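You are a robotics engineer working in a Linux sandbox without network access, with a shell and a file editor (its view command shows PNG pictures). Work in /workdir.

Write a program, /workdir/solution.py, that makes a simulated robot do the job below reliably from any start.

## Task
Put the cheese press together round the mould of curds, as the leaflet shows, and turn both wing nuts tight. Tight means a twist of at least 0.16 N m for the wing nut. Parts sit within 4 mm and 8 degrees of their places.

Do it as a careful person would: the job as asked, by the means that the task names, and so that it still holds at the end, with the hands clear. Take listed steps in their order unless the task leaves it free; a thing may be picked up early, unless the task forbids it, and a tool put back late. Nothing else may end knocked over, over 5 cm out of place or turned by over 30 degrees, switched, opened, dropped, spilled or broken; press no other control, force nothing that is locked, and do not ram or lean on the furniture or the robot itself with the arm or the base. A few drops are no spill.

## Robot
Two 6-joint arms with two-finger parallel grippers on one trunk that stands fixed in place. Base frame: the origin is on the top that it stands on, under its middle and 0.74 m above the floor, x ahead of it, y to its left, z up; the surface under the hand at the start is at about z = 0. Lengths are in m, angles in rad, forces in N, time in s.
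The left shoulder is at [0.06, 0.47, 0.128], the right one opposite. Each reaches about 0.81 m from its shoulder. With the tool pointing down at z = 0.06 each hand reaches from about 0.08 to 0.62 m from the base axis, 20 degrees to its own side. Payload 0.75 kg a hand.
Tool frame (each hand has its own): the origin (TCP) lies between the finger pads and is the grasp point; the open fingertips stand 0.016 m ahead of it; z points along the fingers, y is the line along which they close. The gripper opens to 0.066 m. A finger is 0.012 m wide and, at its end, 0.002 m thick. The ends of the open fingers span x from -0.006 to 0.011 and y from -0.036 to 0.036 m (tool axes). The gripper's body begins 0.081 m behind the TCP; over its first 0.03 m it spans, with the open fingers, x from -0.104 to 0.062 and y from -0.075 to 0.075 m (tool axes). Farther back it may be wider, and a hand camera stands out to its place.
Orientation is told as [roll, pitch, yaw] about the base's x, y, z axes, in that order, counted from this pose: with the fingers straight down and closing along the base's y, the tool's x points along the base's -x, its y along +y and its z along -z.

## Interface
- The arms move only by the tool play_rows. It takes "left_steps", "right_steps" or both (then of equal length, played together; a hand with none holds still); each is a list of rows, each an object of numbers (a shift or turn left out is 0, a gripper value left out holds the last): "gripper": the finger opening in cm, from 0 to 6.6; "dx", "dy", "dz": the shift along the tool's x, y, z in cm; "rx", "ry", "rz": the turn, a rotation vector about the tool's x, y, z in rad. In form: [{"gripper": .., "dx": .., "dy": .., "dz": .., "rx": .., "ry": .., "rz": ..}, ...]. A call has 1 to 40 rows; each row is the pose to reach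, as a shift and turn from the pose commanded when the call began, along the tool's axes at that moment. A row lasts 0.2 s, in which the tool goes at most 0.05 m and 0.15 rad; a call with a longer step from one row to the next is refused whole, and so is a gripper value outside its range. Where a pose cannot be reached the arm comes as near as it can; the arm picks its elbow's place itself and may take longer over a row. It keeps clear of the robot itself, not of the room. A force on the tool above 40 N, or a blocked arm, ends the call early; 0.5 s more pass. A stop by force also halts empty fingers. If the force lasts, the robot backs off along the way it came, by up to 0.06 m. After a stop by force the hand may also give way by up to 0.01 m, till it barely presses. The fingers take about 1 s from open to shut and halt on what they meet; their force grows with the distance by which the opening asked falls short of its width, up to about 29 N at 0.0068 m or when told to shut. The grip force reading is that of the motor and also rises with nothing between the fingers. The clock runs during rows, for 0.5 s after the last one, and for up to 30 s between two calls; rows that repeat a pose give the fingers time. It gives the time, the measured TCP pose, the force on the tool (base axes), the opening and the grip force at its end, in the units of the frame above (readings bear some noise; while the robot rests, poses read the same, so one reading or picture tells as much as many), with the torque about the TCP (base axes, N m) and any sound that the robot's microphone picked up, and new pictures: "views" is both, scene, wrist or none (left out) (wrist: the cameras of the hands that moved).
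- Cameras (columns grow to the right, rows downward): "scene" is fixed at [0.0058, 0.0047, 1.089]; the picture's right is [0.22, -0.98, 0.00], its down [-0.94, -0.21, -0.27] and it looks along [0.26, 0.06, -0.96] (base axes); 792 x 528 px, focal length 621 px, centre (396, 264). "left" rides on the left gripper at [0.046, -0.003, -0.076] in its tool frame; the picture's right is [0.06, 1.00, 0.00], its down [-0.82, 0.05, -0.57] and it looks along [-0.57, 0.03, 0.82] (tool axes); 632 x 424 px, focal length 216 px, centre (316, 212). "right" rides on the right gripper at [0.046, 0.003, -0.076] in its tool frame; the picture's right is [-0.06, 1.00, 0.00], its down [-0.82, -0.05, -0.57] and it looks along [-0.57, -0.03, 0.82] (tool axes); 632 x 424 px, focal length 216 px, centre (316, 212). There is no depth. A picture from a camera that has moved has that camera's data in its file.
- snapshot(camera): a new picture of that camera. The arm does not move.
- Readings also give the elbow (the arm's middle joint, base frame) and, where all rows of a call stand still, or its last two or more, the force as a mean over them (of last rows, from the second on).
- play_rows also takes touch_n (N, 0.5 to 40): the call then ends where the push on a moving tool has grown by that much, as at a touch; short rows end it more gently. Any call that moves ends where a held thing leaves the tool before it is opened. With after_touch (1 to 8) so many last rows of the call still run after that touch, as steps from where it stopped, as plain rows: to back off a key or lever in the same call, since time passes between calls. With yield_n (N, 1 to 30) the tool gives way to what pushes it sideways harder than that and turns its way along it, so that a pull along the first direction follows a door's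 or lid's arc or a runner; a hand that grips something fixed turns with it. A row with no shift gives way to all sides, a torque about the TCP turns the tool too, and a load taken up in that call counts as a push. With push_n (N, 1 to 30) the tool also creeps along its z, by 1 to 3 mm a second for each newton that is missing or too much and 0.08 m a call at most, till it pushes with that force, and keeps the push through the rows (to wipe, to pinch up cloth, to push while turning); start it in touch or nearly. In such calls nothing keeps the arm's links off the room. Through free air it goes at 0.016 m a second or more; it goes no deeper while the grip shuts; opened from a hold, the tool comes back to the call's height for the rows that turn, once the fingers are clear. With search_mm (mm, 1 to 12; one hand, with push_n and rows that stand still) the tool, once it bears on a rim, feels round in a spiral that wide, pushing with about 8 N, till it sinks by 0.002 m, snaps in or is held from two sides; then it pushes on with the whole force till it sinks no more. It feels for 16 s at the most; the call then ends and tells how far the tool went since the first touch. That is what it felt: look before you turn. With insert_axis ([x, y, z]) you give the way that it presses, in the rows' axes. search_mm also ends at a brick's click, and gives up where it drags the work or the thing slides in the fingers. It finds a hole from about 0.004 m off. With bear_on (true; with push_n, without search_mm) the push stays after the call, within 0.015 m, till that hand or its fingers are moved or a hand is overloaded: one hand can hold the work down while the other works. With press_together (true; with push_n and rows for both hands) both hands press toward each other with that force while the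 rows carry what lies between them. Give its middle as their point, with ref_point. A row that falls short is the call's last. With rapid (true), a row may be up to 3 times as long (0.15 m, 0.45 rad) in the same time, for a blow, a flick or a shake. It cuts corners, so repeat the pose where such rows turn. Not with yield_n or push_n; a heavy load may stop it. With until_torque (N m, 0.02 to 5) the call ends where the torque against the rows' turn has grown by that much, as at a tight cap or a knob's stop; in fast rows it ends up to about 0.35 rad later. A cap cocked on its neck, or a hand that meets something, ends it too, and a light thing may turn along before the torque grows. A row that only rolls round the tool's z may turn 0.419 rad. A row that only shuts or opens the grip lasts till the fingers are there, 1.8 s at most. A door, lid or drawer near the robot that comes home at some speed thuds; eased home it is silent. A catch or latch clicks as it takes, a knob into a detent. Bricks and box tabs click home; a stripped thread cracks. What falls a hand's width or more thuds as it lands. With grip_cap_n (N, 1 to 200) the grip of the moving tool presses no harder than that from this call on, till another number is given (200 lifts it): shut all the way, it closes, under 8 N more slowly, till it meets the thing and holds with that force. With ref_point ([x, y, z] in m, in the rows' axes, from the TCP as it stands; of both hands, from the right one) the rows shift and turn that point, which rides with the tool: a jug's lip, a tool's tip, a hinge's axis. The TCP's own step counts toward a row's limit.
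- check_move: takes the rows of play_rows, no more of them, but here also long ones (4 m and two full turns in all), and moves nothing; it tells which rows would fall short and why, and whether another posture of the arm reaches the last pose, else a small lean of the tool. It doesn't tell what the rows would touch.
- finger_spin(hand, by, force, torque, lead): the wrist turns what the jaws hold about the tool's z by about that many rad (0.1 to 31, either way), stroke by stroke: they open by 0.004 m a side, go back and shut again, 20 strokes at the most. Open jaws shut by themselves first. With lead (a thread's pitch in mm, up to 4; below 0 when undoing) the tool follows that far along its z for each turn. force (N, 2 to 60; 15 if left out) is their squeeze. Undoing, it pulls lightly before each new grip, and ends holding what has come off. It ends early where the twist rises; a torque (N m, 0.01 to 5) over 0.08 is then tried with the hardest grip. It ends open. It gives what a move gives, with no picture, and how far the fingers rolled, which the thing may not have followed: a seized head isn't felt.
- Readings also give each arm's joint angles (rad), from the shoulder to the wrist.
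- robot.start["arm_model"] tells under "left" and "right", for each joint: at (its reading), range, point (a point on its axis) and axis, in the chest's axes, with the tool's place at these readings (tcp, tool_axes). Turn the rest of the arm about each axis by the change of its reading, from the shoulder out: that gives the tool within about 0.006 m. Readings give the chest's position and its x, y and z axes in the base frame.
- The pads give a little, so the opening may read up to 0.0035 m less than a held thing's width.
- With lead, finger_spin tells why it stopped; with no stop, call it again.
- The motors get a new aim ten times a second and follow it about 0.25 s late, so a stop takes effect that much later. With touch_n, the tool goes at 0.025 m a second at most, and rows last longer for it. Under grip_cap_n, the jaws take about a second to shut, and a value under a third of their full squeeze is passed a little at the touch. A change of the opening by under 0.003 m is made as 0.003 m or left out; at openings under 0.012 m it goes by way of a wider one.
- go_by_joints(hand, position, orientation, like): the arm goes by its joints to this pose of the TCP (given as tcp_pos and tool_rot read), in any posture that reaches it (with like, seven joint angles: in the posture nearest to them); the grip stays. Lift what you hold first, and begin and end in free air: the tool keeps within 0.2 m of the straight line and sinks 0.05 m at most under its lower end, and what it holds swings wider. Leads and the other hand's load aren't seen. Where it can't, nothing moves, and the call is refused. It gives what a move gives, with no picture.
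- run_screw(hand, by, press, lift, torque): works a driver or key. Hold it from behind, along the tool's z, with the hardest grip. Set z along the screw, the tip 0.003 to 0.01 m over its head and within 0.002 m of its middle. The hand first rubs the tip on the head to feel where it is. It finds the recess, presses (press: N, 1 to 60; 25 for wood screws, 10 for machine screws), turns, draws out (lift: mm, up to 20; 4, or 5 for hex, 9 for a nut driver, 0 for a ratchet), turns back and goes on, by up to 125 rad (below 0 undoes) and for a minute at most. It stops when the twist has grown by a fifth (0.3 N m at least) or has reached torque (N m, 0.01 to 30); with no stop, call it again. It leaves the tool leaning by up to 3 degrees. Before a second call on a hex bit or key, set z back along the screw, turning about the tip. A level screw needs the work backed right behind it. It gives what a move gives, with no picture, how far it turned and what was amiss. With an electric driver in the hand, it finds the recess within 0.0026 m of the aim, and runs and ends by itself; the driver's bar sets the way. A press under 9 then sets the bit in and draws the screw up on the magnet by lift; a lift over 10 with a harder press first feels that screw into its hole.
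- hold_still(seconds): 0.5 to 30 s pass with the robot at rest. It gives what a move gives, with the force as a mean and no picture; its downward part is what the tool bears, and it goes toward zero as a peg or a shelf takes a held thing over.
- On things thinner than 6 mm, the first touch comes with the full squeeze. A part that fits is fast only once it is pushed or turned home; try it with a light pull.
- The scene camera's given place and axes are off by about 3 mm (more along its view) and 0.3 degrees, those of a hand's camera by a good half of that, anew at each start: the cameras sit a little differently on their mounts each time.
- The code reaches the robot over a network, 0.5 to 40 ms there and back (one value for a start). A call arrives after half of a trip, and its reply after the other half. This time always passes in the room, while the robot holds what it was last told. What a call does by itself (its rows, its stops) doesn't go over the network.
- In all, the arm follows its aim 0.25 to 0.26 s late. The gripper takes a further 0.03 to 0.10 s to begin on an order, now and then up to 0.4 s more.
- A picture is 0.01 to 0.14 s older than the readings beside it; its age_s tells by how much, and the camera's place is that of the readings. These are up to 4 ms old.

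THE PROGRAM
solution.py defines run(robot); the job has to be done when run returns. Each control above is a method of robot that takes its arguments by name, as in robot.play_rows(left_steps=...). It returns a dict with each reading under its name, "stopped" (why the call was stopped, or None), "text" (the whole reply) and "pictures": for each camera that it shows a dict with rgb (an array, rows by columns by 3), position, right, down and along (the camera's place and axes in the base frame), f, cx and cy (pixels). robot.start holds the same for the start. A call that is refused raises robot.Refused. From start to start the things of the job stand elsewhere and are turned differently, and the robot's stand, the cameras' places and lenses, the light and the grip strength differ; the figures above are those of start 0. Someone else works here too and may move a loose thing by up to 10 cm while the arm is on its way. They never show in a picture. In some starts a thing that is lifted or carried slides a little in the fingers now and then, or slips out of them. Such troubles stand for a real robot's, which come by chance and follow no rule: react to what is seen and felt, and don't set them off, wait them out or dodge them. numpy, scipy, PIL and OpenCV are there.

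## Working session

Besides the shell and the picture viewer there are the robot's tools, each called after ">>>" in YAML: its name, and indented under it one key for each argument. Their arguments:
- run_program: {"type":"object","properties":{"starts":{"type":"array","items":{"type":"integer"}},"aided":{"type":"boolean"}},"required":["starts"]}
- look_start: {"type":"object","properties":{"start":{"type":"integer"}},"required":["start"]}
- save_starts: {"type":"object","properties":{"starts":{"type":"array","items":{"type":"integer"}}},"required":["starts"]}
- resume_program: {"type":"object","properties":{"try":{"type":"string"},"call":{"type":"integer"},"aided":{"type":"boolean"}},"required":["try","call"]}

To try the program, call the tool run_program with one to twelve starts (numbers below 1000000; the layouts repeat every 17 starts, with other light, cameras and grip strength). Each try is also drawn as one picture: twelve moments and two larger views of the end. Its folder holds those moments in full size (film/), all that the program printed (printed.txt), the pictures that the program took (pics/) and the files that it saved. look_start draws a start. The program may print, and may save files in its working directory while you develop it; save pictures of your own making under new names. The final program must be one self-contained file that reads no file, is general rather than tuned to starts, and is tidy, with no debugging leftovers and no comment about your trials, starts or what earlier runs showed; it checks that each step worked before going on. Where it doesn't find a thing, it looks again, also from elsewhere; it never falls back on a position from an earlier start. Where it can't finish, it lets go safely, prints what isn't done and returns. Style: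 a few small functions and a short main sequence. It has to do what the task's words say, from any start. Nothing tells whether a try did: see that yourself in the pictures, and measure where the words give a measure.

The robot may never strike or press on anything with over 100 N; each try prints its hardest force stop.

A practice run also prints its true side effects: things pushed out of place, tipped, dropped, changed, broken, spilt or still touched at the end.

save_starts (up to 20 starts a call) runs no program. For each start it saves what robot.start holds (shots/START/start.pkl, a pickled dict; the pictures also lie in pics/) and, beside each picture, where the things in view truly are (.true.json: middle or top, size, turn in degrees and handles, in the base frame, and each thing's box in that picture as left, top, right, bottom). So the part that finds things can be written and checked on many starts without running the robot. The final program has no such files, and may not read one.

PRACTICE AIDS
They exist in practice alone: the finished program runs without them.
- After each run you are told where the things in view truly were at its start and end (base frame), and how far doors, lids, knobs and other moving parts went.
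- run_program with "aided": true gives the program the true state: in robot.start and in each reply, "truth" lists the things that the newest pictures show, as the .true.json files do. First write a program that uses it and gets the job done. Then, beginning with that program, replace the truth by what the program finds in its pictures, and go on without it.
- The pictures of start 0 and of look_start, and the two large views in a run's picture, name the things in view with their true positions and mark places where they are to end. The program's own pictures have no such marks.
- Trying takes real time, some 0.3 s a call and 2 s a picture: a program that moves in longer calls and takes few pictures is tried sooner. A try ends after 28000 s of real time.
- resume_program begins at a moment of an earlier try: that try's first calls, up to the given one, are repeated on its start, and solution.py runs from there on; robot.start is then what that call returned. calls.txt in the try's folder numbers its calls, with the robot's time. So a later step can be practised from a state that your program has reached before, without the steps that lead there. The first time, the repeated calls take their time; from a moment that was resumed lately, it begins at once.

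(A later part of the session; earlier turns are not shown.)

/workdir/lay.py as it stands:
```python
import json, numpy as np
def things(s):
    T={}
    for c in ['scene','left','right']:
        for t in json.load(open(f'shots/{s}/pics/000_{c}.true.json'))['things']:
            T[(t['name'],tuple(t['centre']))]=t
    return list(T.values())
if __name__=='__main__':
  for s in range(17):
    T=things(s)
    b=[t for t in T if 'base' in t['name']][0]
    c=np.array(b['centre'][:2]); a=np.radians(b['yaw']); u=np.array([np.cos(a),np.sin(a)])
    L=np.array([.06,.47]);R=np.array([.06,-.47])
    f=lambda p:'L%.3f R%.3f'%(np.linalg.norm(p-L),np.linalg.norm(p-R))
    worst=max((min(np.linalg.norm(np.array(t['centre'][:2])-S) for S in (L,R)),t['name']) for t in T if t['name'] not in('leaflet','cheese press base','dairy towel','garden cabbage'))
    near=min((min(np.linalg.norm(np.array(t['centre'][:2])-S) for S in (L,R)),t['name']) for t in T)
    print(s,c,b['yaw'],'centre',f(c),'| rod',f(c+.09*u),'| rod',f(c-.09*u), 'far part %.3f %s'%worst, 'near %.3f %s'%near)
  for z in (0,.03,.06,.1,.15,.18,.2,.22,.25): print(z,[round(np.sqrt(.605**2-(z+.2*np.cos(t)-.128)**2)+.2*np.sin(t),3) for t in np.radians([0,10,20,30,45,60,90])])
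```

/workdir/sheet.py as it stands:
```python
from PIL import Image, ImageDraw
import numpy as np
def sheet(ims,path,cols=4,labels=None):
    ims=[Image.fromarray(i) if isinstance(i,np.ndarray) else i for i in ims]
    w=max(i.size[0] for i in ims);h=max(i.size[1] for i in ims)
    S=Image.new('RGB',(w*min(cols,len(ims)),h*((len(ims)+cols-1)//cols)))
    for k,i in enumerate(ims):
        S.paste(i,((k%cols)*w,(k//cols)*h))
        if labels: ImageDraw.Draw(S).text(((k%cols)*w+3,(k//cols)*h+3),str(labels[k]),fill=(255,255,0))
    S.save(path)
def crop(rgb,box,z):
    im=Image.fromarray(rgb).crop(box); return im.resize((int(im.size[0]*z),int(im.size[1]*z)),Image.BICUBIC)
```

View /workdir/start0/pics/000_scene.png

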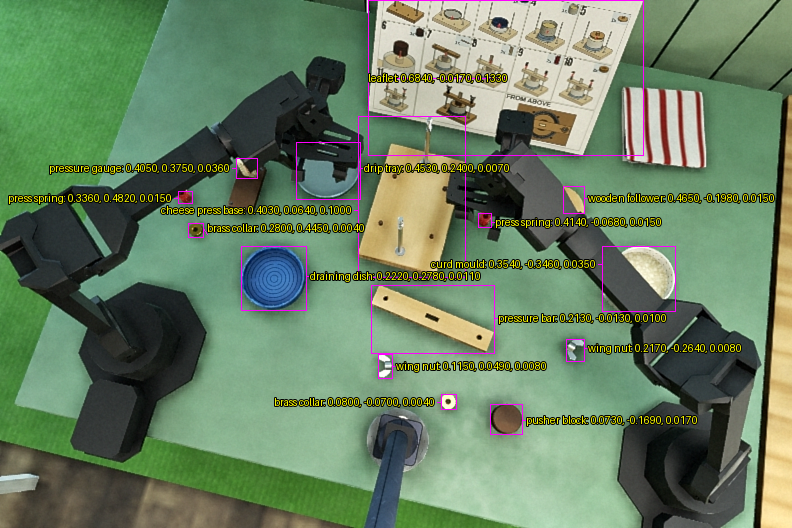

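```bash
cd /workdir && python lay.py && cat shots/0/pics/000_scene.true.json | head -c 5000; cat dev/e3.py; python -c "
import pickle
L=pickle.load(open('runs/003_start0/log.pkl','rb'))
print(len(L))
for i,e in enumerate(L):
    if 'pic' in e: print(i,{k:(v if not hasattr(v,'keys') and not hasattr(v,'shape') else '..') for k,v in e.items()})
" | head -40
```

```text
0 [0.403 0.064] -2.0 centre L0.531 R0.635 | rod L0.596 R0.685 | rod L0.476 R0.594 far part 0.536 press spring near 0.221 brass collar
1 [ 0.486 -0.084] 79.0 centre L0.699 R0.575 | rod L0.643 R0.649 | rod L0.761 R0.506 far part 0.547 press spring near 0.188 pusher block
2 [ 0.311 -0.083] -89.0 centre L0.607 R0.461 | rod L0.691 R0.390 | rod L0.526 R0.538 far part 0.629 wing nut near 0.175 curd mould
3 [0.312 0.038] -179.0 centre L0.500 R0.567 | rod L0.463 R0.532 | rod L0.550 R0.614 far part 0.539 wooden follower near 0.187 press spring
4 [0.377 0.032] -89.0 centre L0.541 R0.594 | rod L0.617 R0.521 | rod L0.470 R0.671 far part 0.637 wooden follower near 0.170 wing nut
5 [0.268 0.017] -90.0 centre L0.498 R0.530 | rod L0.581 R0.448 | rod L0.418 R0.613 far part 0.575 wooden follower near 0.189 draining dish
6 [ 0.405 -0.042] -3.0 centre L0.617 R0.550 | rod L0.675 R0.607 | rod L0.568 R0.502 far part 0.505 drip tray near 0.212 brass collar
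7 [ 0.346 -0.06 ] -92.0 centre L0.602 R0.500 | rod L0.681 R0.427 | rod L0.527 R0.578 far part 0.595 curd mould near 0.192 press spring
8 [ 0.326 -0.056] 171.0 centre L0.589 R0.492 | rod L0.542 R0.463 | rod L0.646 R0.535 far part 0.517 drip tray near 0.136 wing nut
9 [ 0.436 -0.062] 12.0 centre L0.651 R0.555 | rod L0.692 R0.630 | rod L0.621 R0.484 far part 0.484 wooden follower near 0.181 wing nut
10 [0.392 0.048] -4.0 centre L0.537 R0.615 | rod L0.601 R0.663 | rod L0.481 R0.578 far part 0.513 wooden follower near 0.145 brass collar
11 [ 0.423 -0.028] 40.0 centre L0.616 R0.572 | rod L0.617 R0.661 | rod L0.629 R0.484 far part 0.482 wooden follower near 0.179 wing nut
12 [0.415 0.076] 175.0 centre L0.530 R0.651 | rod L0.469 R0.614 | rod L0.599 R0.698 far part 0.530 wooden follower near 0.206 brass collar
13 [0.232 0.035] -92.0 centre L0.468 R0.533 | rod L0.551 R0.448 | rod L0.387 R0.620 far part 0.498 press spring near 0.157 wing nut
14 [0.205 0.041] -97.0 centre L0.453 R0.531 | rod L0.535 R0.442 | rod L0.374 R0.620 far part 0.545 pressure bar near 0.171 wing nut
15 [0.379 0.015] -95.0 centre L0.556 R0.581 | rod L0.627 R0.503 | rod L0.490 R0.661 far part 0.526 wing nut near 0.275 press spring
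16 [ 0.325 -0.003] -91.0 centre L0.542 R0.537 | rod L0.622 R0.460 | rod L0.467 R0.617 far part 0.610 curd mould near 0.196 brass collar
0 [np.float64(0.601), np.float64(0.636), np.float64(0.67), np.float64(0.703), np.float64(0.746), np.float64(0.778), np.float64(0.791)]
0.03 [np.float64(0.596), np.float64(0.632), np.float64(0.667), np.float64(0.7), np.float64(0.745), np.float64(0.778), np.float64(0.797)]
0.06 [np.float64(0.59), np.float64(0.626), np.float64(0.661), np.float64(0.696), np.float64(0.742), np.float64(0.777), np.float64(0.801)]
0.1 [np.float64(0.58), np.float64(0.616), np.float64(0.652), np.float64(0.687), np.float64(0.736), np.float64(0.774), np.float64(0.804)]
0.15 [np.float64(0.563), np.float64(0.599), np.float64(0.636), np.float64(0.673), np.float64(0.724), np.float64(0.766), np.float64(0.805)]
0.18 [np.float64(0.55), np.float64(0.586), np.float64(0.624), np.float64(0.662), np.float64(0.715), np.float64(0.759), np.float64(0.803)]
0.2 [np.float64(0.54), np.float64(0.577), np.float64(0.615), np.float64(0.653), np.float64(0.708), np.float64(0.753), np.float64(0.801)]
0.22 [np.float64(0.53), np.float64(0.566), np.float64(0.605), np.float64(0.644), np.float64(0.7), np.float64(0.747), np.float64(0.798)]
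0.25 [np.float64(0.512), np.float64(0.549), np.float64(0.588), np.float64(0.628), np.float64(0.686), np.float64(0.736), np.float64(0.793)]
{"time_s": 0.0, "things": [{"name": "cheese press base", "centre": [0.403, 0.064, 0.1], "size": [0.224, 0.144, 0.199], "yaw": -2.0, "tilt": 0, "foot_top_z": [0.0, 0.199], "box": [358, 116, 465, 277]}, {"name": "drip tray", "centre": [0.453, 0.24, 0.007], "size": [0.126, 0.126, 0.013], "yaw": -72.0, "tilt": 0, "foot_top_z": [0.0, 0.013], "box": [296, 142, 360, 199]}, {"name": "draining dish", "centre": [0.222, 0.278, 0.011], "size": [0.113, 0.113, 0.022], "yaw": -42.0, "tilt": 0, "foot_top_z": [0.0, 0.022], "box": [241, 246, 306, 310]}, {"name": "curd mould", "centre": [0.354, -0.346, 0.035], "size": [0.104, 0.104, 0.07], "yaw": 22.0, "tilt": 0, "foot_top_z": [0.0, 0.07], "box": [602, 246, 675, 311]}, {"name": "wooden follower", "centre": [0.465, -0.198, 0.015], "size": [0.096, 0.096, 0.03], "yaw": -154.0, "tilt": 0, "foot_top_z": [0.0, 0.03], "box": [563, 186, 584, 213]}, {"name": "pusher block", "centre": [0.073, -0.169, 0.017], "size": [0.048, 0.048, 0.034], "yaw": 125.0, "tilt": 0, "foot_top_z": [0.0, 0.034], "box": [490, 404, 522, 434]}, {"name": "pressure bar", "centre": [0.213, -0.013, 0.01], "size": [0.216, 0.036, 0.02], "yaw": -100.0, "tilt": 0, "foot_top_z": [0.0, 0.02], "box": [371, 285, 494, 353]}, {"name": "pressure gauge", "centre": [0.405, 0.375, 0.036], "size": [0.024, 0.008, 0.068], "yaw": -90.0, "tilt": 0, "foot_top_z": [0.002, 0.07], "box": [236, 158, 257, 178]}, {"name": "press spring", "centre": [0.336, 0.482, 0.015], "size": [0.019, 0.019, 0.03], "yaw": -72.0, "tilt": 0, "foot_top_z": [0.0, 0.03], "box": [178, 191, 192, 203]}, {"name": "brass collar", "centre": [0.28, 0.445, 0.004], "size": [0.025, 0.025, 0.008],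 "yaw": -169.0, "tilt": 0, "foot_top_z": [0.0, 0.008], "box": [188, 223, 203, 237]}, {"name": "press spring", "centre": [0.414, -0.068, 0.015], "size": [0.019, 0.019, 0.03], "yaw": 82.0, "tilt": 0, "foot_top_z": [0.0, 0.03], "box": [478, 213, 491, 227]}, {"name": "brass collar", "centre": [0.08, -0.07, 0.004], "size": [0.025, 0.025, 0.008], "yaw": -104.0, "tilt": 0, "foot_top_z": [0.0, 0.008], "box": [441, 394, 456, 409]}, {"name": "wing nut", "centre": [0.115, 0.049, 0.008], "size": [0.04, 0.016, 0.022], "yaw": -165.0, "tilt": 90, "foot_top_z": [0.0, 0.016], "box": [378, 354, 392, 378]}, {"name": "wing nut", "centre": [0.217, -0.264, 0.008], "size": [0.04, 0.016, 0.022], "yaw": -19.0, "tilt": 90, "foot_top_z": [0.0, 0.016], "box": [566, 339, 584, 361]}, {"name": "leaflet", "centre": [0.684, -0.017, 0.133], "size": [0.42, 0.193, 0.265], "yaw": -90.0, "tilt": 0, "foot_top_z": [0.0, 0.265], "box": [368, 0, 643, 155]}]}def run(robot):
    log=[]
    A={h:Arm(robot,h,log) for h in SH}
    K={h:Kin(robot.start['arm_model'][h]) for h in SH}
    b=[t for t in robot.start['truth'] if 'base' in t['name']][0]; c=np.array(b['centre'])
    log.append(dict(tag='start',start={k:v for k,v in robot.start.items() if k!='pictures'}))
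    for h,a in A.items():
        a.move(a.p+[0,0,.06]); a.joints([.25,SH[h][1],.28],down(0))
    log.append(dict(tag='scene',pic=robot.snapshot(camera='scene')['pictures']['scene']))
    rng=np.random.default_rng(int(c[0]*1000))
    for h,a in A.items():
        n=0
        while n<16:
            p=np.array([c[0]+rng.uniform(-.2,.08),c[1]+np.sign(SH[h][1])*rng.uniform(-.05,.25),rng.uniform(.25,.3)])
            az=azim(h,p); R=rv(Z*az)@rv([rng.uniform(-.3,.3),-rng.uniform(-.1,.8),0])@down(rng.uniform(-2,2)*(n%2))
            cam=p+R@[.046,0,-.076]; d=R.T@(np.array([c[0],c[1],.02])-cam); d/=np.linalg.norm(d)
            if not(-.45<d[0]<.35 and abs(d[1])<.5): continue
            if min((p+R@[-.104,y,-.081])[2] for y in(-.03,.03))<.25: continue
            q,err=K[h].ik(p,R,q_of(a.r,h))
            if err>1e-4 or q[2]<.5 or (q<K[h].rng[:,0]+.05).any() or (q>K[h].rng[:,1]-.05).any() or np.linalg.norm(p[:2])<.22: continue
            a.move(p,R,hold=1); a.snap('base'); n+=1
            if n%4==0:
                for d in ([0,0,.015],[0,0,-.015],[.015,.015,0],[-.015,-.015,0]):
                    a.move(a.p+d,hold=1); a.snap('wig')
        a.move([.25,SH[h][1],.28],down(0))
    pickle.dump(log,open('log.pkl','wb'))
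186
7 {'tag': 'drip tray', 'h': 'left', 'pic': '..', 'truth': [{'name': 'cheese press base', 'centre': [0.403, 0.064, 0.1], 'size': [0.224, 0.144, 0.199], 'yaw': -2.0, 'tilt': 0, 'foot_top_z': [0.0, 0.199]}, {'name': 'drip tray', 'centre': [0.453, 0.24, 0.007], 'size': [0.126, 0.126, 0.013], 'yaw': -72.0, 'tilt': 0, 'foot_top_z': [0.0, 0.013]}, {'name': 'draining dish', 'centre': [0.222, 0.278, 0.011], 'size': [0.113, 0.113, 0.022], 'yaw': -42.0, 'tilt': 0, 'foot_top_z': [0.0, 0.022]}, {'name': 'curd mould', 'centre': [0.354, -0.346, 0.035], 'size': [0.104, 0.104, 0.07], 'yaw': 22.0, 'tilt': 0, 'foot_top_z': [0.0, 0.07]}, {'name': 'wooden follower', 'centre': [0.465, -0.198, 0.015], 'size': [0.096, 0.096, 0.03], 'yaw': -154.0, 'tilt': 0, 'foot_top_z': [0.0, 0.03]}, {'name': 'pusher block', 'centre': [0.073, -0.169, 0.017], 'size': [0.048, 0.048, 0.034], 'yaw': 125.0, 'tilt': 0, 'foot_top_z': [0.0, 0.034]}, {'name': 'pressure bar', 'centre': [0.213, -0.013, 0.01], 'size': [0.216, 0.036, 0.02], 'yaw': -100.0, 'tilt': 0, 'foot_top_z': [0.0, 0.02]}, {'name': 'pressure gauge', 'centre': [0.405, 0.375, 0.036], 'size': [0.024, 0.008, 0.068], 'yaw': -90.0, 'tilt': 0, 'foot_top_z': [0.002, 0.07]}, {'name': 'press spring', 'centre': [0.336, 0.482, 0.015], 'size': [0.019, 0.019, 0.03], 'yaw': -72.0, 'tilt': 0, 'foot_top_z': [0.0, 0.03]}, {'name': 'brass collar', 'centre': [0.28, 0.445, 0.004], 'size': [0.025, 0.025, 0.008], 'yaw': -169.0, 'tilt': 0, 'foot_top_z': [0.0, 0.008]}, {'name': 'press spring', 'centre': [0.414, -0.068, 0.015], 'size': [0.019, 0.019, 0.03], 'yaw': 82.0, 'tilt': 0, 'foot_top_z': [0.0, 0.03]}, {'name': 'brass collar', 'centre': [0.08, -0.07, 0.004], 'size': [0.025, 0.025, 0.008], 'yaw': -104.0, 'tilt': 0, 'foot_top_z': [0.0, 0.008]}, {'name': 'wing nut', 'centre':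 [0.115, 0.049, 0.008], 'size': [0.04, 0.016, 0.022], 'yaw': -165.0, 'tilt': 90, 'foot_top_z': [0.0, 0.016]}, {'name': 'wing nut', 'centre': [0.217, -0.264, 0.008], 'size': [0.04, 0.016, 0.022], 'yaw': -19.0, 'tilt': 90, 'foot_top_z': [0.0, 0.016]}, {'name': 'leaflet', 'centre': [0.684, -0.017, 0.133], 'size': [0.42, 0.193, 0.265], 'yaw': -90.0, 'tilt': 0, 'foot_top_z': [0.0, 0.265]}], 'r': '..'}
9 {'tag': 'drip tray', 'h': 'left', 'pic': '..', 'truth': [{'name': 'cheese press base', 'centre': [0.403, 0.064, 0.1], 'size': [0.224, 0.144, 0.199], 'yaw': -2.0, 'tilt': 0, 'foot_top_z': [0.0, 0.199]}, {'name': 'drip tray', 'centre': [0.453, 0.24, 0.007], 'size': [0.126, 0.126, 0.013], 'yaw': -72.0, 'tilt': 0, 'foot_top_z': [0.0, 0.013]}, {'name': 'draining dish', 'centre': [0.222, 0.278, 0.011], 'size': [0.113, 0.113, 0.022], 'yaw': -42.0, 'tilt': 0, 'foot_top_z': [0.0, 0.022]}, {'name': 'curd mould', 'centre': [0.354, -0.346, 0.035], 'size': [0.104, 0.104, 0.07], 'yaw': 22.0, 'tilt': 0, 'foot_top_z': [0.0, 0.07]}, {'name': 'wooden follower', 'centre': [0.465, -0.198, 0.015], 'size': [0.096, 0.096, 0.03], 'yaw': -154.0, 'tilt': 0, 'foot_top_z': [0.0, 0.03]}, {'name': 'pusher block', 'centre': [0.073, -0.169, 0.017], 'size': [0.048, 0.048, 0.034], 'yaw': 125.0, 'tilt': 0, 'foot_top_z': [0.0, 0.034]}, {'name': 'pressure bar', 'centre': [0.213, -0.013, 0.01], 'size': [0.216, 0.036, 0.02], 'yaw': -100.0, 'tilt': 0, 'foot_top_z': [0.0, 0.02]}, {'name': 'pressure gauge', 'centre': [0.405, 0.375, 0.036], 'size': [0.024, 0.008, 0.068], 'yaw': -90.0, 'tilt': 0, 'foot_top_z': [0.002, 0.07]}, {'name': 'press spring', 'centre': [0.336, 0.482, 0.015], 'size': [0.019, 0.019, 0.03], 'yaw': -72.0, 'tilt': 0, 'foot_top_z': [0.0, 0.03]}, {'name': 'brass collar', 'centre': [0.28, 0.445, 0.004],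 'size': [0.025, 0.025, 0.008], 'yaw': -169.0, 'tilt': 0, 'foot_top_z': [0.0, 0.008]}, {'name': 'press spring', 'centre': [0.414, -0.068, 0.015], 'size': [0.019, 0.019, 0.03], 'yaw': 82.0, 'tilt': 0, 'foot_top_z': [0.0, 0.03]}, {'name': 'brass collar', 'centre': [0.08, -0.07, 0.004], 'size': [0.025, 0.025, 0.008], 'yaw': -104.0, 'tilt': 0, 'foot_top_z': [0.0, 0.008]}, {'name': 'wing nut', 'centre': [0.115, 0.049, 0.008], 'size': [0.04, 0.016, 0.022], 'yaw': -165.0, 'tilt': 90, 'foot_top_z': [0.0, 0.016]}, {'name': 'wing nut', 'centre': [0.217, -0.264, 0.008], 'size': [0.04, 0.016, 0.022], 'yaw': -19.0, 'tilt': 90, 'foot_top_z': [0.0, 0.016]}, {'name': 'leaflet', 'centre': [0.684, -0.017, 0.133], 'size': [0.42, 0.193, 0.265], 'yaw': -90.0, 'tilt': 0, 'foot_top_z': [0.0, 0.265]}], 'r': '..'}
11 {'tag': 'drip tray', 'h': 'left', 'pic': '..', 'truth': [{'name': 'cheese press base', 'centre': [0.403, 0.064, 0.1], 'size': [0.224, 0.144, 0.199], 'yaw': -2.0, 'tilt': 0, 'foot_top_z': [0.0, 0.199]}, {'name': 'drip tray', 'centre': [0.453, 0.24, 0.007], 'size': [0.126, 0.126, 0.013], 'yaw': -72.0, 'tilt': 0, 'foot_top_z': [0.0, 0.013]}, {'name': 'draining dish', 'centre': [0.222, 0.278, 0.011], 'size': [0.113, 0.113, 0.022], 'yaw': -42.0, 'tilt': 0, 'foot_top_z': [0.0, 0.022]}, {'name': 'curd mould', 'centre': [0.354, -0.346, 0.035], 'size': [0.104, 0.104, 0.07], 'yaw': 22.0, 'tilt': 0, 'foot_top_z': [0.0, 0.07]}, {'name': 'wooden follower', 'centre': [0.465, -0.198, 0.015], 'size': [0.096, 0.096, 0.03], 'yaw': -154.0, 'tilt': 0, 'foot_top_z': [0.0, 0.03]}, {'name': 'pusher block', 'centre': [0.073, -0.169, 0.017], 'size': [0.048, 0.048, 0.034], 'yaw': 125.0, 'tilt': 0, 'foot_top_z': [0.0, 0.034]}, {'name': 'pressure bar', 'centre': [0.213, -0.013, 0.01], 'size': [0.216, 0.036, 0.02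], 'yaw': -100.0, 'tilt': 0, 'foot_top_z': [0.0, 0.02]}, {'name': 'pressure gauge', 'centre': [0.405, 0.375, 0.036], 'size': [0.024, 0.008, 0.068], 'yaw': -90.0, 'tilt': 0, 'foot_top_z': [0.002, 0.07]}, {'name': 'press spring', 'centre': [0.336, 0.482, 0.015], 'size': [0.019, 0.019, 0.03], 'yaw': -72.0, 'tilt': 0, 'foot_top_z': [0.0, 0.03]}, {'name': 'brass collar', 'centre': [0.28, 0.445, 0.004], 'size': [0.025, 0.025, 0.008], 'yaw': -169.0, 'tilt': 0, 'foot_top_z': [0.0, 0.008]}, {'name': 'press spring', 'centre': [0.414, -0.068, 0.015], 'size': [0.019, 0.019, 0.03], 'yaw': 82.0, 'tilt': 0, 'foot_top_z': [0.0, 0.03]}, {'name': 'brass collar', 'centre': [0.08, -0.07, 0.004], 'size': [0.025, 0.025, 0.008], 'yaw': -104.0, 'tilt': 0, 'foot_top_z': [0.0, 0.008]}, {'name': 'wing nut', 'centre': [0.115, 0.049, 0.008], 'size': [0.04, 0.016, 0.022], 'yaw': -165.0, 'tilt': 90, 'foot_top_z': [0.0, 0.016]}, {'name': 'wing nut', 'centre': [0.217, -0.264, 0.008], 'size': [0.04, 0.016, 0.022], 'yaw': -19.0, 'tilt': 90, 'foot_top_z': [0.0, 0.016]}, {'name': 'leaflet', 'centre': [0.684, -0.017, 0.133], 'size': [0.42, 0.193, 0.265], 'yaw': -90.0, 'tilt': 0, 'foot_top_z': [0.0, 0.265]}], 'r': '..'}
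17 {'tag': 'draining dish', 'h': 'left', 'pic': '..', 'truth': [{'name': 'cheese press base', 'centre': [0.403, 0.064, 0.1], 'size': [0.224, 0.144, 0.199], 'yaw': -2.0, 'tilt': 0, 'foot_top_z': [0.0, 0.199]}, {'name': 'drip tray', 'centre': [0.453, 0.24, 0.007], 'size': [0.126, 0.126, 0.013], 'yaw': -72.0, 'tilt': 0, 'foot_top_z': [0.0, 0.013]}, {'name': 'draining dish', 'centre': [0.222, 0.278, 0.011], 'size': [0.113, 0.113, 0.022], 'yaw': -42.0, 'tilt': 0, 'foot_top_z': [0.0, 0.022]}, {'name': 'curd mould', 'centre': [0.354, -0.346, 0.035], 'size': [0.104, 0.104, 0.07], 'yaw': 22.0, 'tilt': 0, 'foot_top_z': [0.0, 0.07]}, {'name': 'wooden follower', 'centre': [0.465, -0.198, 0.015], 'size': [0.096, 0.096, 0.03], 'yaw': -154.0, 'tilt': 0, 'foot_top_z': [0.0, 0.03]}, {'name': 'pusher block', 'centre': [0.073, -0.169, 0.017], 'size': [0.048, 0.048, 0.034], 'yaw': 125.0, 'tilt': 0, 'foot_top_z': [0.0, 0.034]}, {'name': 'pressure bar', 'centre': [0.213, -0.013, 0.01], 'size': [0.216, 0.036, 0.02], 'yaw': -100.0, 'tilt': 0, 'foot_top_z': [0.0, 0.02]}, {'name': 'pressure gauge', 'centre': [0.405, 0.375, 0.036], 'size': [0.024, 0.008, 0.068], 'yaw': -90.0, 'tilt': 0, 'foot_top_z': [0.002, 0.07]}, {'name': 'press spring', 'centre': [0.336, 0.482, 0.015], 'size': [0.019, 0.019, 0.03], 'yaw': -72.0, 'tilt': 0, 'foot_top_z': [0.0, 0.03]}, {'name': 'brass collar', 'centre': [0.28, 0.445, 0.004], 'size': [0.025, 0.025, 0.008], 'yaw': -169.0, 'tilt': 0, 'foot_top_z': [0.0, 0.008]}, {'name': 'press spring', 'centre': [0.414, -0.068, 0.015], 'size': [0.019, 0.019, 0.03], 'yaw': 82.0, 'tilt': 0, 'foot_top_z': [0.0, 0.03]}, {'name': 'brass collar', 'centre': [0.08, -0.07, 0.004], 'size': [0.025, 0.025, 0.008], 'yaw': -104.0, 'tilt': 0, 'foot_top_z': [0.0, 0.008]}, {'name': 'wing nut', 'centre':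 [0.115, 0.049, 0.008], 'size': [0.04, 0.016, 0.022], 'yaw': -165.0, 'tilt': 90, 'foot_top_z': [0.0, 0.016]}, {'name': 'wing nut', 'centre': [0.217, -0.264, 0.008], 'size': [0.04, 0.016, 0.022], 'yaw': -19.0, 'tilt': 90, 'foot_top_z': [0.0, 0.016]}], 'r': '..'}
< truncated lines 58-87 >
...tre': [0.453, 0.24, 0.007], 'size': [0.126, 0.126, 0.013], 'yaw': -72.0, 'tilt': 0, 'foot_top_z': [0.0, 0.013]}, {'name': 'draining dish', 'centre': [0.222, 0.278, 0.011], 'size': [0.113, 0.113, 0.022], 'yaw': -42.0, 'tilt': 0, 'foot_top_z': [0.0, 0.022]}, {'name': 'curd mould', 'centre': [0.354, -0.346, 0.035], 'size': [0.104, 0.104, 0.07], 'yaw': 22.0, 'tilt': 0, 'foot_top_z': [0.0, 0.07]}, {'name': 'wooden follower', 'centre': [0.465, -0.198, 0.015], 'size': [0.096, 0.096, 0.03], 'yaw': -154.0, 'tilt': 0, 'foot_top_z': [0.0, 0.03]}, {'name': 'pusher block', 'centre': [0.073, -0.169, 0.017], 'size': [0.048, 0.048, 0.034], 'yaw': 125.0, 'tilt': 0, 'foot_top_z': [0.0, 0.034]}, {'name': 'pressure bar', 'centre': [0.213, -0.013, 0.01], 'size': [0.216, 0.036, 0.02], 'yaw': -100.0, 'tilt': 0, 'foot_top_z': [0.0, 0.02]}, {'name': 'pressure gauge', 'centre': [0.405, 0.375, 0.036], 'size': [0.024, 0.008, 0.068], 'yaw': -90.0, 'tilt': 0, 'foot_top_z': [0.002, 0.07]}, {'name': 'press spring', 'centre': [0.336, 0.482, 0.015], 'size': [0.019, 0.019, 0.03], 'yaw': -72.0, 'tilt': 0, 'foot_top_z': [0.0, 0.03]}, {'name': 'brass collar', 'centre': [0.28, 0.445, 0.004], 'size': [0.025, 0.025, 0.008], 'yaw': -169.0, 'tilt': 0, 'foot_top_z': [0.0, 0.008]}, {'name': 'press spring', 'centre': [0.414, -0.068, 0.015], 'size': [0.019, 0.019, 0.03], 'yaw': 82.0, 'tilt': 0, 'foot_top_z': [0.0, 0.03]}, {'name': 'brass collar', 'centre': [0.08, -0.07, 0.004], 'size': [0.025, 0.025, 0.008], 'yaw': -104.0, 'tilt':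 0, 'foot_top_z': [0.0, 0.008]}, {'name': 'wing nut', 'centre': [0.115, 0.049, 0.008], 'size': [0.04, 0.016, 0.022], 'yaw': -165.0, 'tilt': 90, 'foot_top_z': [0.0, 0.016]}, {'name': 'wing nut', 'centre': [0.217, -0.264, 0.008], 'size': [0.04, 0.016, 0.022], 'yaw': -19.0, 'tilt': 90, 'foot_top_z': [0.0, 0.016]}], 'r': '..'}
111 {'tag': 'brass collar', 'h': 'left', 'pic': '..', 'truth': [{'name': 'cheese press base', 'centre': [0.403, 0.064, 0.1], 'size': [0.224, 0.144, 0.199], 'yaw': -2.0, 'tilt': 0, 'foot_top_z': [0.0, 0.199]}, {'name': 'drip tray', 'centre': [0.453, 0.24, 0.007], 'size': [0.126, 0.126, 0.013], 'yaw': -72.0, 'tilt': 0, 'foot_top_z': [0.0, 0.013]}, {'name': 'draining dish', 'centre': [0.222, 0.278, 0.011], 'size': [0.113, 0.113, 0.022], 'yaw': -42.0, 'tilt': 0, 'foot_top_z': [0.0, 0.022]}, {'name': 'curd mould', 'centre': [0.354, -0.346, 0.035], 'size': [0.104, 0.104, 0.07], 'yaw': 22.0, 'tilt': 0, 'foot_top_z': [0.0, 0.07]}, {'name': 'wooden follower', 'centre': [0.465, -0.198, 0.015], 'size': [0.096, 0.096, 0.03], 'yaw': -154.0, 'tilt': 0, 'foot_top_z': [0.0, 0.03]}, {'name': 'pusher block', 'centre': [0.073, -0.169, 0.017], 'size': [0.048, 0.048, 0.034], 'yaw': 125.0, 'tilt': 0, 'foot_top_z': [0.0, 0.034]}, {'name': 'pressure bar', 'centre': [0.213, -0.013, 0.01], 'size': [0.216, 0.036, 0.02], 'yaw': -100.0, 'tilt': 0, 'foot_top_z': [0.0, 0.02]}, {'name': 'pressure gauge', 'centre': [0.405, 0.375, 0.036], 'size': [0.024, 0.008, 0.068], 'yaw': -90.0, 'tilt': 0, 'foot_top_z': [0.002, 0.07]}, {'name': 'press spring', 'centre': [0.336, 0.482, 0.015], 'size': [0.019, 0.019, 0.03], 'yaw': -72.0, 'tilt': 0, 'foot_top_z': [0.0, 0.03]}, {'name': 'brass collar', 'centre': [0.28, 0.445, 0.004], 'size': [0.025, 0.025, 0.008], 'yaw': -169.0, 'tilt': 0, 'foot_top_z':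 [0.0, 0.008]}, {'name': 'press spring', 'centre': [0.414, -0.068, 0.015], 'size': [0.019, 0.019, 0.03], 'yaw': 82.0, 'tilt': 0, 'foot_top_z': [0.0, 0.03]}, {'name': 'brass collar', 'centre': [0.08, -0.07, 0.004], 'size': [0.025, 0.025, 0.008], 'yaw': -104.0, 'tilt': 0, 'foot_top_z': [0.0, 0.008]}, {'name': 'wing nut', 'centre': [0.115, 0.049, 0.008], 'size': [0.04, 0.016, 0.022], 'yaw': -165.0, 'tilt': 90, 'foot_top_z': [0.0, 0.016]}, {'name': 'wing nut', 'centre': [0.217, -0.264, 0.008], 'size': [0.04, 0.016, 0.022], 'yaw': -19.0, 'tilt': 90, 'foot_top_z': [0.0, 0.016]}], 'r': '..'}
117 {'tag': 'press spring', 'h': 'right', 'pic': '..', 'truth': [{'name': 'cheese press base', 'centre': [0.403, 0.064, 0.1], 'size': [0.224, 0.144, 0.199], 'yaw': -2.0, 'tilt': 0, 'foot_top_z': [0.0, 0.199]}, {'name': 'drip tray', 'centre': [0.453, 0.24, 0.007], 'size': [0.126, 0.126, 0.013], 'yaw': -72.0, 'tilt': 0, 'foot_top_z': [0.0, 0.013]}, {'name': 'draining dish', 'centre': [0.222, 0.278, 0.011], 'size': [0.113, 0.113, 0.022], 'yaw': -42.0, 'tilt': 0, 'foot_top_z': [0.0, 0.022]}, {'name': 'curd mould', 'centre': [0.354, -0.346, 0.035], 'size': [0.104, 0.104, 0.07], 'yaw': 22.0, 'tilt': 0, 'foot_top_z': [0.0, 0.07]}, {'name': 'wooden follower', 'centre': [0.465, -0.198, 0.015], 'size': [0.096, 0.096, 0.03], 'yaw': -154.0, 'tilt': 0, 'foot_top_z': [0.0, 0.03]}, {'name': 'pusher block', 'centre': [0.073, -0.169, 0.017], 'size': [0.048, 0.048, 0.034], 'yaw': 125.0, 'tilt': 0, 'foot_top_z': [0.0, 0.034]}, {'name': 'pressure bar', 'centre': [0.213, -0.013, 0.01], 'size': [0.216, 0.036, 0.02], 'yaw': -100.0, 'tilt': 0, 'foot_top_z': [0.0, 0.02]}, {'name': 'pressure gauge', 'centre': [0.405, 0.375, 0.036], 'size': [0.024, 0.008, 0.068], 'yaw': -90.0, 'tilt': 0, 'foot_top_z': [0.002, 0.07]},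 {'name': 'press spring', 'centre': [0.336, 0.482, 0.015], 'size': [0.019, 0.019, 0.03], 'yaw': -72.0, 'tilt': 0, 'foot_top_z': [0.0, 0.03]}, {'name': 'brass collar', 'centre': [0.28, 0.445, 0.004], 'size': [0.025, 0.025, 0.008], 'yaw': -169.0, 'tilt': 0, 'foot_top_z': [0.0, 0.008]}, {'name': 'press spring', 'centre': [0.414, -0.068, 0.015], 'size': [0.019, 0.019, 0.03], 'yaw': 82.0, 'tilt': 0, 'foot_top_z': [0.0, 0.03]}, {'name': 'brass collar', 'centre': [0.08, -0.07, 0.004], 'size': [0.025, 0.025, 0.008], 'yaw': -104.0, 'tilt': 0, 'foot_top_z': [0.0, 0.008]}, {'name': 'wing nut', 'centre': [0.115, 0.049, 0.008], 'size': [0.04, 0.016, 0.022], 'yaw': -165.0, 'tilt': 90, 'foot_top_z': [0.0, 0.016]}, {'name': 'wing nut', 'centre': [0.217, -0.264, 0.008], 'size': [0.04, 0.016, 0.022], 'yaw': -19.0, 'tilt': 90, 'foot_top_z': [0.0, 0.016]}, {'name': 'leaflet', 'centre': [0.684, -0.017, 0.133], 'size': [0.42, 0.193, 0.265], 'yaw': -90.0, 'tilt': 0, 'foot_top_z': [0.0, 0.265]}, {'name': 'dairy towel', 'centre': [0.68, -0.37, 0.008], 'size': [0.158, 0.164, 0.017], 'yaw': -82.0, 'tilt': 0, 'foot_top_z': [-0.001, 0.017]}], 'r': '..'}
119 {'tag': 'press spring', 'h': 'right', 'pic': '..', 'truth': [{'name': 'cheese press base', 'centre': [0.403, 0.064, 0.1], 'size': [0.224, 0.144, 0.199], 'yaw': -2.0, 'tilt': 0, 'foot_top_z': [0.0, 0.199]}, {'name': 'drip tray', 'centre': [0.453, 0.24, 0.007], 'size': [0.126, 0.126, 0.013], 'yaw': -72.0, 'tilt': 0, 'foot_top_z': [0.0, 0.013]}, {'name': 'draining dish', 'centre': [0.222, 0.278, 0.011], 'size': [0.113, 0.113, 0.022], 'yaw': -42.0, 'tilt': 0, 'foot_top_z': [0.0, 0.022]}, {'name': 'curd mould', 'centre': [0.354, -0.346, 0.035], 'size': [0.104, 0.104, 0.07], 'yaw': 22.0, 'tilt': 0, 'foot_top_z': [0.0, 0.07]}, {'name': 'wooden follower',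 'centre': [0.465, -0.198, 0.015], 'size': [0.096, 0.096, 0.03], 'yaw': -154.0, 'tilt': 0, 'foot_top_z': [0.0, 0.03]}, {'name': 'pusher block', 'centre': [0.073, -0.169, 0.017], 'size': [0.048, 0.048, 0.034], 'yaw': 125.0, 'tilt': 0, 'foot_top_z': [0.0, 0.034]}, {'name': 'pressure bar', 'centre': [0.213, -0.013, 0.01], 'size': [0.216, 0.036, 0.02], 'yaw': -100.0, 'tilt': 0, 'foot_top_z': [0.0, 0.02]}, {'name': 'pressure gauge', 'centre': [0.405, 0.375, 0.036], 'size': [0.024, 0.008, 0.068], 'yaw': -90.0, 'tilt': 0, 'foot_top_z': [0.002, 0.07]}, {'name': 'press spring', 'centre': [0.336, 0.482, 0.015], 'size': [0.019, 0.019, 0.03], 'yaw': -72.0, 'tilt': 0, 'foot_top_z': [0.0, 0.03]}, {'name': 'brass collar', 'centre': [0.28, 0.445, 0.004], 'size': [0.025, 0.025, 0.008], 'yaw': -169.0, 'tilt': 0, 'foot_top_z': [0.0, 0.008]}, {'name': 'press spring', 'centre': [0.414, -0.068, 0.015], 'size': [0.019, 0.019, 0.03], 'yaw': 82.0, 'tilt': 0, 'foot_top_z': [0.0, 0.03]}, {'name': 'brass collar', 'centre': [0.08, -0.07, 0.004], 'size': [0.025, 0.025, 0.008], 'yaw': -104.0, 'tilt': 0, 'foot_top_z': [0.0, 0.008]}, {'name': 'wing nut', 'centre': [0.115, 0.049, 0.008], 'size': [0.04, 0.016, 0.022], 'yaw': -165.0, 'tilt': 90, 'foot_top_z': [0.0, 0.016]}, {'name': 'wing nut', 'centre': [0.217, -0.264, 0.008], 'size': [0.04, 0.016, 0.022], 'yaw': -19.0, 'tilt': 90, 'foot_top_z': [0.0, 0.016]}, {'name': 'leaflet', 'centre': [0.684, -0.017, 0.133], 'size': [0.42, 0.193, 0.265], 'yaw': -90.0, 'tilt': 0, 'foot_top_z': [0.0, 0.265]}, {'name': 'dairy towel', 'centre': [0.68, -0.37, 0.008], 'size': [0.158, 0.164, 0.017], 'yaw': -82.0, 'tilt': 0, 'foot_top_z': [-0.001, 0.017]}], 'r': '..'}
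121 {'tag': 'press spring', 'h': 'right', 'pic': '..', 'truth': [{'name': 'cheese press base', 'centre': [0.403, 0.064, 0.1], 'size': [0.224, 0.144, 0.199], 'yaw': -2.0, 'tilt': 0, 'foot_top_z': [0.0, 0.199]}, {'name': 'drip tray', 'centre': [0.453, 0.24, 0.007], 'size': [0.126, 0.126, 0.013], 'yaw': -72.0, 'tilt': 0, 'foot_top_z': [0.0, 0.013]}, {'name': 'draining dish', 'centre': [0.222, 0.278, 0.011], 'size': [0.113, 0.113, 0.022], 'yaw': -42.0, 'tilt': 0, 'foot_top_z': [0.0, 0.022]}, {'name': 'curd mould', 'centre': [0.354, -0.346, 0.035], 'size': [0.104, 0.104, 0.07], 'yaw': 22.0, 'tilt': 0, 'foot_top_z': [0.0, 0.07]}, {'name': 'wooden follower', 'centre': [0.465, -0.198, 0.015], 'size': [0.096, 0.096, 0.03], 'yaw': -154.0, 'tilt': 0, 'foot_top_z': [0.0, 0.03]}, {'name': 'pusher block', 'centre': [0.073, -0.169, 0.017], 'size': [0.048, 0.048, 0.034], 'yaw': 125.0, 'tilt': 0, 'foot_top_z': [0.0, 0.034]}, {'name': 'pressure bar', 'centre': [0.213, -0.013, 0.01], 'size': [0.216, 0.036, 0.02], 'yaw': -100.0, 'tilt': 0, 'foot_top_z': [0.0, 0.02]}, {'name': 'pressure gauge', 'centre': [0.405, 0.375, 0.036], 'size': [0.024, 0.008, 0.068], 'yaw': -90.0, 'tilt': 0, 'foot_top_z': [0.002, 0.07]}, {'name': 'press spring', 'centre': [0.336, 0.482, 0.015], 'size': [0.019, 0.019, 0.03], 'yaw': -72.0, 'tilt': 0, 'foot_top_z': [0.0, 0.03]}, {'name': 'brass collar', 'centre': [0.28, 0.445, 0.004], 'size': [0.025, 0.025, 0.008], 'yaw': -169.0, 'tilt': 0, 'foot_top_z': [0.0, 0.008]}, {'name': 'press spring', 'centre': [0.414, -0.068, 0.015], 'size': [0.019, 0.019, 0.03], 'yaw': 82.0, 'tilt': 0, 'foot_top_z': [0.0, 0.03]}, {'name': 'brass collar', 'centre': [0.08, -0.07, 0.004], 'size': [0.025, 0.025, 0.008], 'yaw': -104.0, 'tilt': 0, 'foot_top_z': [0.0, 0.008]}, {'name': 'wing nut', 'centre':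 [0.115, 0.049, 0.008], 'size': [0.04, 0.016, 0.022], 'yaw': -165.0, 'tilt': 90, 'foot_top_z': [0.0, 0.016]}, {'name': 'wing nut', 'centre': [0.217, -0.264, 0.008], 'size': [0.04, 0.016, 0.022], 'yaw': -19.0, 'tilt': 90, 'foot_top_z': [0.0, 0.016]}, {'name': 'leaflet', 'centre': [0.684, -0.017, 0.133], 'size': [0.42, 0.193, 0.265], 'yaw': -90.0, 'tilt': 0, 'foot_top_z': [0.0, 0.265]}, {'name': 'dairy towel', 'centre': [0.68, -0.37, 0.008], 'size': [0.158, 0.164, 0.017], 'yaw': -82.0, 'tilt': 0, 'foot_top_z': [-0.001, 0.017]}], 'r': '..'}
123 {'tag': 'press spring', 'h': 'right', 'pic': '..', 'truth': [{'name': 'cheese press base', 'centre': [0.403, 0.064, 0.1], 'size': [0.224, 0.144, 0.199], 'yaw': -2.0, 'tilt': 0, 'foot_top_z': [0.0, 0.199]}, {'name': 'drip tray', 'centre': [0.453, 0.24, 0.007], 'size': [0.126, 0.126, 0.013], 'yaw': -72.0, 'tilt': 0, 'foot_top_z': [0.0, 0.013]}, {'name': 'draining dish', 'centre': [0.222, 0.278, 0.011], 'size': [0.113, 0.113, 0.022], 'yaw': -42.0, 'tilt': 0, 'foot_top_z': [0.0, 0.022]}, {'name': 'curd mould', 'centre': [0.354, -0.346, 0.035], 'size': [0.104, 0.104, 0.07], 'yaw': 22.0, 'tilt': 0, 'foot_top_z': [0.0, 0.07]}, {'name': 'wooden follower', 'centre': [0.465, -0.198, 0.015], 'size': [0.096, 0.096, 0.03], 'yaw': -154.0, 'tilt': 0, 'foot_top_z': [0.0, 0.03]}, {'name': 'pusher block', 'centre': [0.073, -0.169, 0.017], 'size': [0.048, 0.048, 0.034], 'yaw': 125.0, 'tilt': 0, 'foot_top_z': [0.0, 0.034]}, {'name': 'pressure bar', 'centre': [0.213, -0.013, 0.01], 'size': [0.216, 0.036, 0.02], 'yaw': -100.0, 'tilt': 0, 'foot_top_z': [0.0, 0.02]}, {'name': 'pressure gauge', 'centre': [0.405, 0.375, 0.036], 'size': [0.024, 0.008, 0.068], 'yaw': -90.0, 'tilt': 0, 'foot_top_z': [0.002, 0.07]}, {'name': 'press spring', 'centre': [0.336, 0.482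, 0.015], 'size': [0.019, 0.019, 0.03], 'yaw': -72.0, 'tilt': 0, 'foot_top_z': [0.0, 0.03]}, {'name': 'brass collar', 'centre': [0.28, 0.445, 0.004], 'size': [0.025, 0.025, 0.008], 'yaw': -169.0, 'tilt': 0, 'foot_top_z': [0.0, 0.008]}, {'name': 'press spring', 'centre': [0.414, -0.068, 0.015], 'size': [0.019, 0.019, 0.03], 'yaw': 82.0, 'tilt': 0, 'foot_top_z': [0.0, 0.03]}, {'name': 'brass collar', 'centre': [0.08, -0.07, 0.004], 'size': [0.025, 0.025, 0.008], 'yaw': -104.0, 'tilt': 0, 'foot_top_z': [0.0, 0.008]}, {'name': 'wing nut', 'centre': [0.115, 0.049, 0.008], 'size': [0.04, 0.016, 0.022], 'yaw': -165.0, 'tilt': 90, 'foot_top_z': [0.0, 0.016]}, {'name': 'wing nut', 'centre': [0.217, -0.264, 0.008], 'size': [0.04, 0.016, 0.022], 'yaw': -19.0, 'tilt': 90, 'foot_top_z': [0.0, 0.016]}, {'name': 'leaflet', 'centre': [0.684, -0.017, 0.133], 'size': [0.42, 0.193, 0.265], 'yaw': -90.0, 'tilt': 0, 'foot_top_z': [0.0, 0.265]}, {'name': 'dairy towel', 'centre': [0.68, -0.37, 0.008], 'size': [0.158, 0.164, 0.017], 'yaw': -82.0, 'tilt': 0, 'foot_top_z': [-0.001, 0.017]}], 'r': '..'}Traceback (most recent call last):
  File "<string>", line 6, in <module>
    if 'pic' in e: print(i,{k:(v if not hasattr(v,'keys') and not hasattr(v,'shape') else '..') for k,v in e.items()})
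                   ~~~~~^^^^^^^^^^^^^^^^^^^^^^^^^^^^^^^^^^^^^^^^^^^^^^^^^^^^^^^^^^^^^^^^^^^^^^^^^^^^^^^^^^^^^^^^^^^^^^
BrokenPipeError: [Errno 32] Broken pipe
```

```bash
cd /workdir && cat > an18.py <<'E'
from dbg import *
L=pickle.load(open('runs/003_start0/log.pkl','rb'))
P=[(i,e) for i,e in enumerate(L) if 'pic' in e]
print([(i,e['tag'][-8:],e.get('h','-')[0]) for i,e in P])
ims=[];lab=[]
for i,e in P:
    if e['tag'] in('wing nut','pressure gauge','brass collar'):
        ims.append(crop(e['pic']['rgb'],(216,90,416,290),1.6)); lab.append(i)
sheet(ims,'v/a.png',cols=5,labels=lab)
E
python an18.py
```

```text
[(7, 'rip tray', 'l'), (9, 'rip tray', 'l'), (11, 'rip tray', 'l'), (17, 'ing dish', 'l'), (19, 'ing dish', 'l'), (21, 'ing dish', 'l'), (27, 'rd mould', 'r'), (29, 'rd mould', 'r'), (31, 'rd mould', 'r'), (37, 'follower', 'r'), (39, 'follower', 'r'), (41, 'follower', 'r'), (47, 'er block', 'r'), (49, 'er block', 'r'), (51, 'er block', 'r'), (53, 'er block', 'r'), (56, 'er block', 'r'), (62, 'sure bar', 'r'), (64, 'sure bar', 'r'), (66, 'sure bar', 'r'), (72, 're gauge', 'l'), (74, 're gauge', 'l'), (76, 're gauge', 'l'), (78, 're gauge', 'l'), (81, 're gauge', 'l'), (87, 's spring', 'l'), (89, 's spring', 'l'), (91, 's spring', 'l'), (93, 's spring', 'l'), (96, 's spring', 'l'), (102, 's collar', 'l'), (104, 's collar', 'l'), (106, 's collar', 'l'), (108, 's collar', 'l'), (111, 's collar', 'l'), (117, 's spring', 'r'), (119, 's spring', 'r'), (121, 's spring', 'r'), (123, 's spring', 'r'), (126, 's spring', 'r'), (132, 's collar', 'r'), (134, 's collar', 'r'), (136, 's collar', 'r'), (138, 's collar', 'r'), (141, 's collar', 'r'), (147, 'wing nut', 'l'), (149, 'wing nut', 'l'), (151, 'wing nut', 'l'), (153, 'wing nut', 'l'), (156, 'wing nut', 'l'), (162, 'wing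 nut', 'r'), (164, 'wing nut', 'r'), (166, 'wing nut', 'r'), (168, 'wing nut', 'r'), (171, 'wing nut', 'r'), (175, 'rod', 'l'), (177, 'rod', 'l'), (180, 'rod', 'l'), (182, 'rod', 'l'), (185, 'scene', '-')]
```

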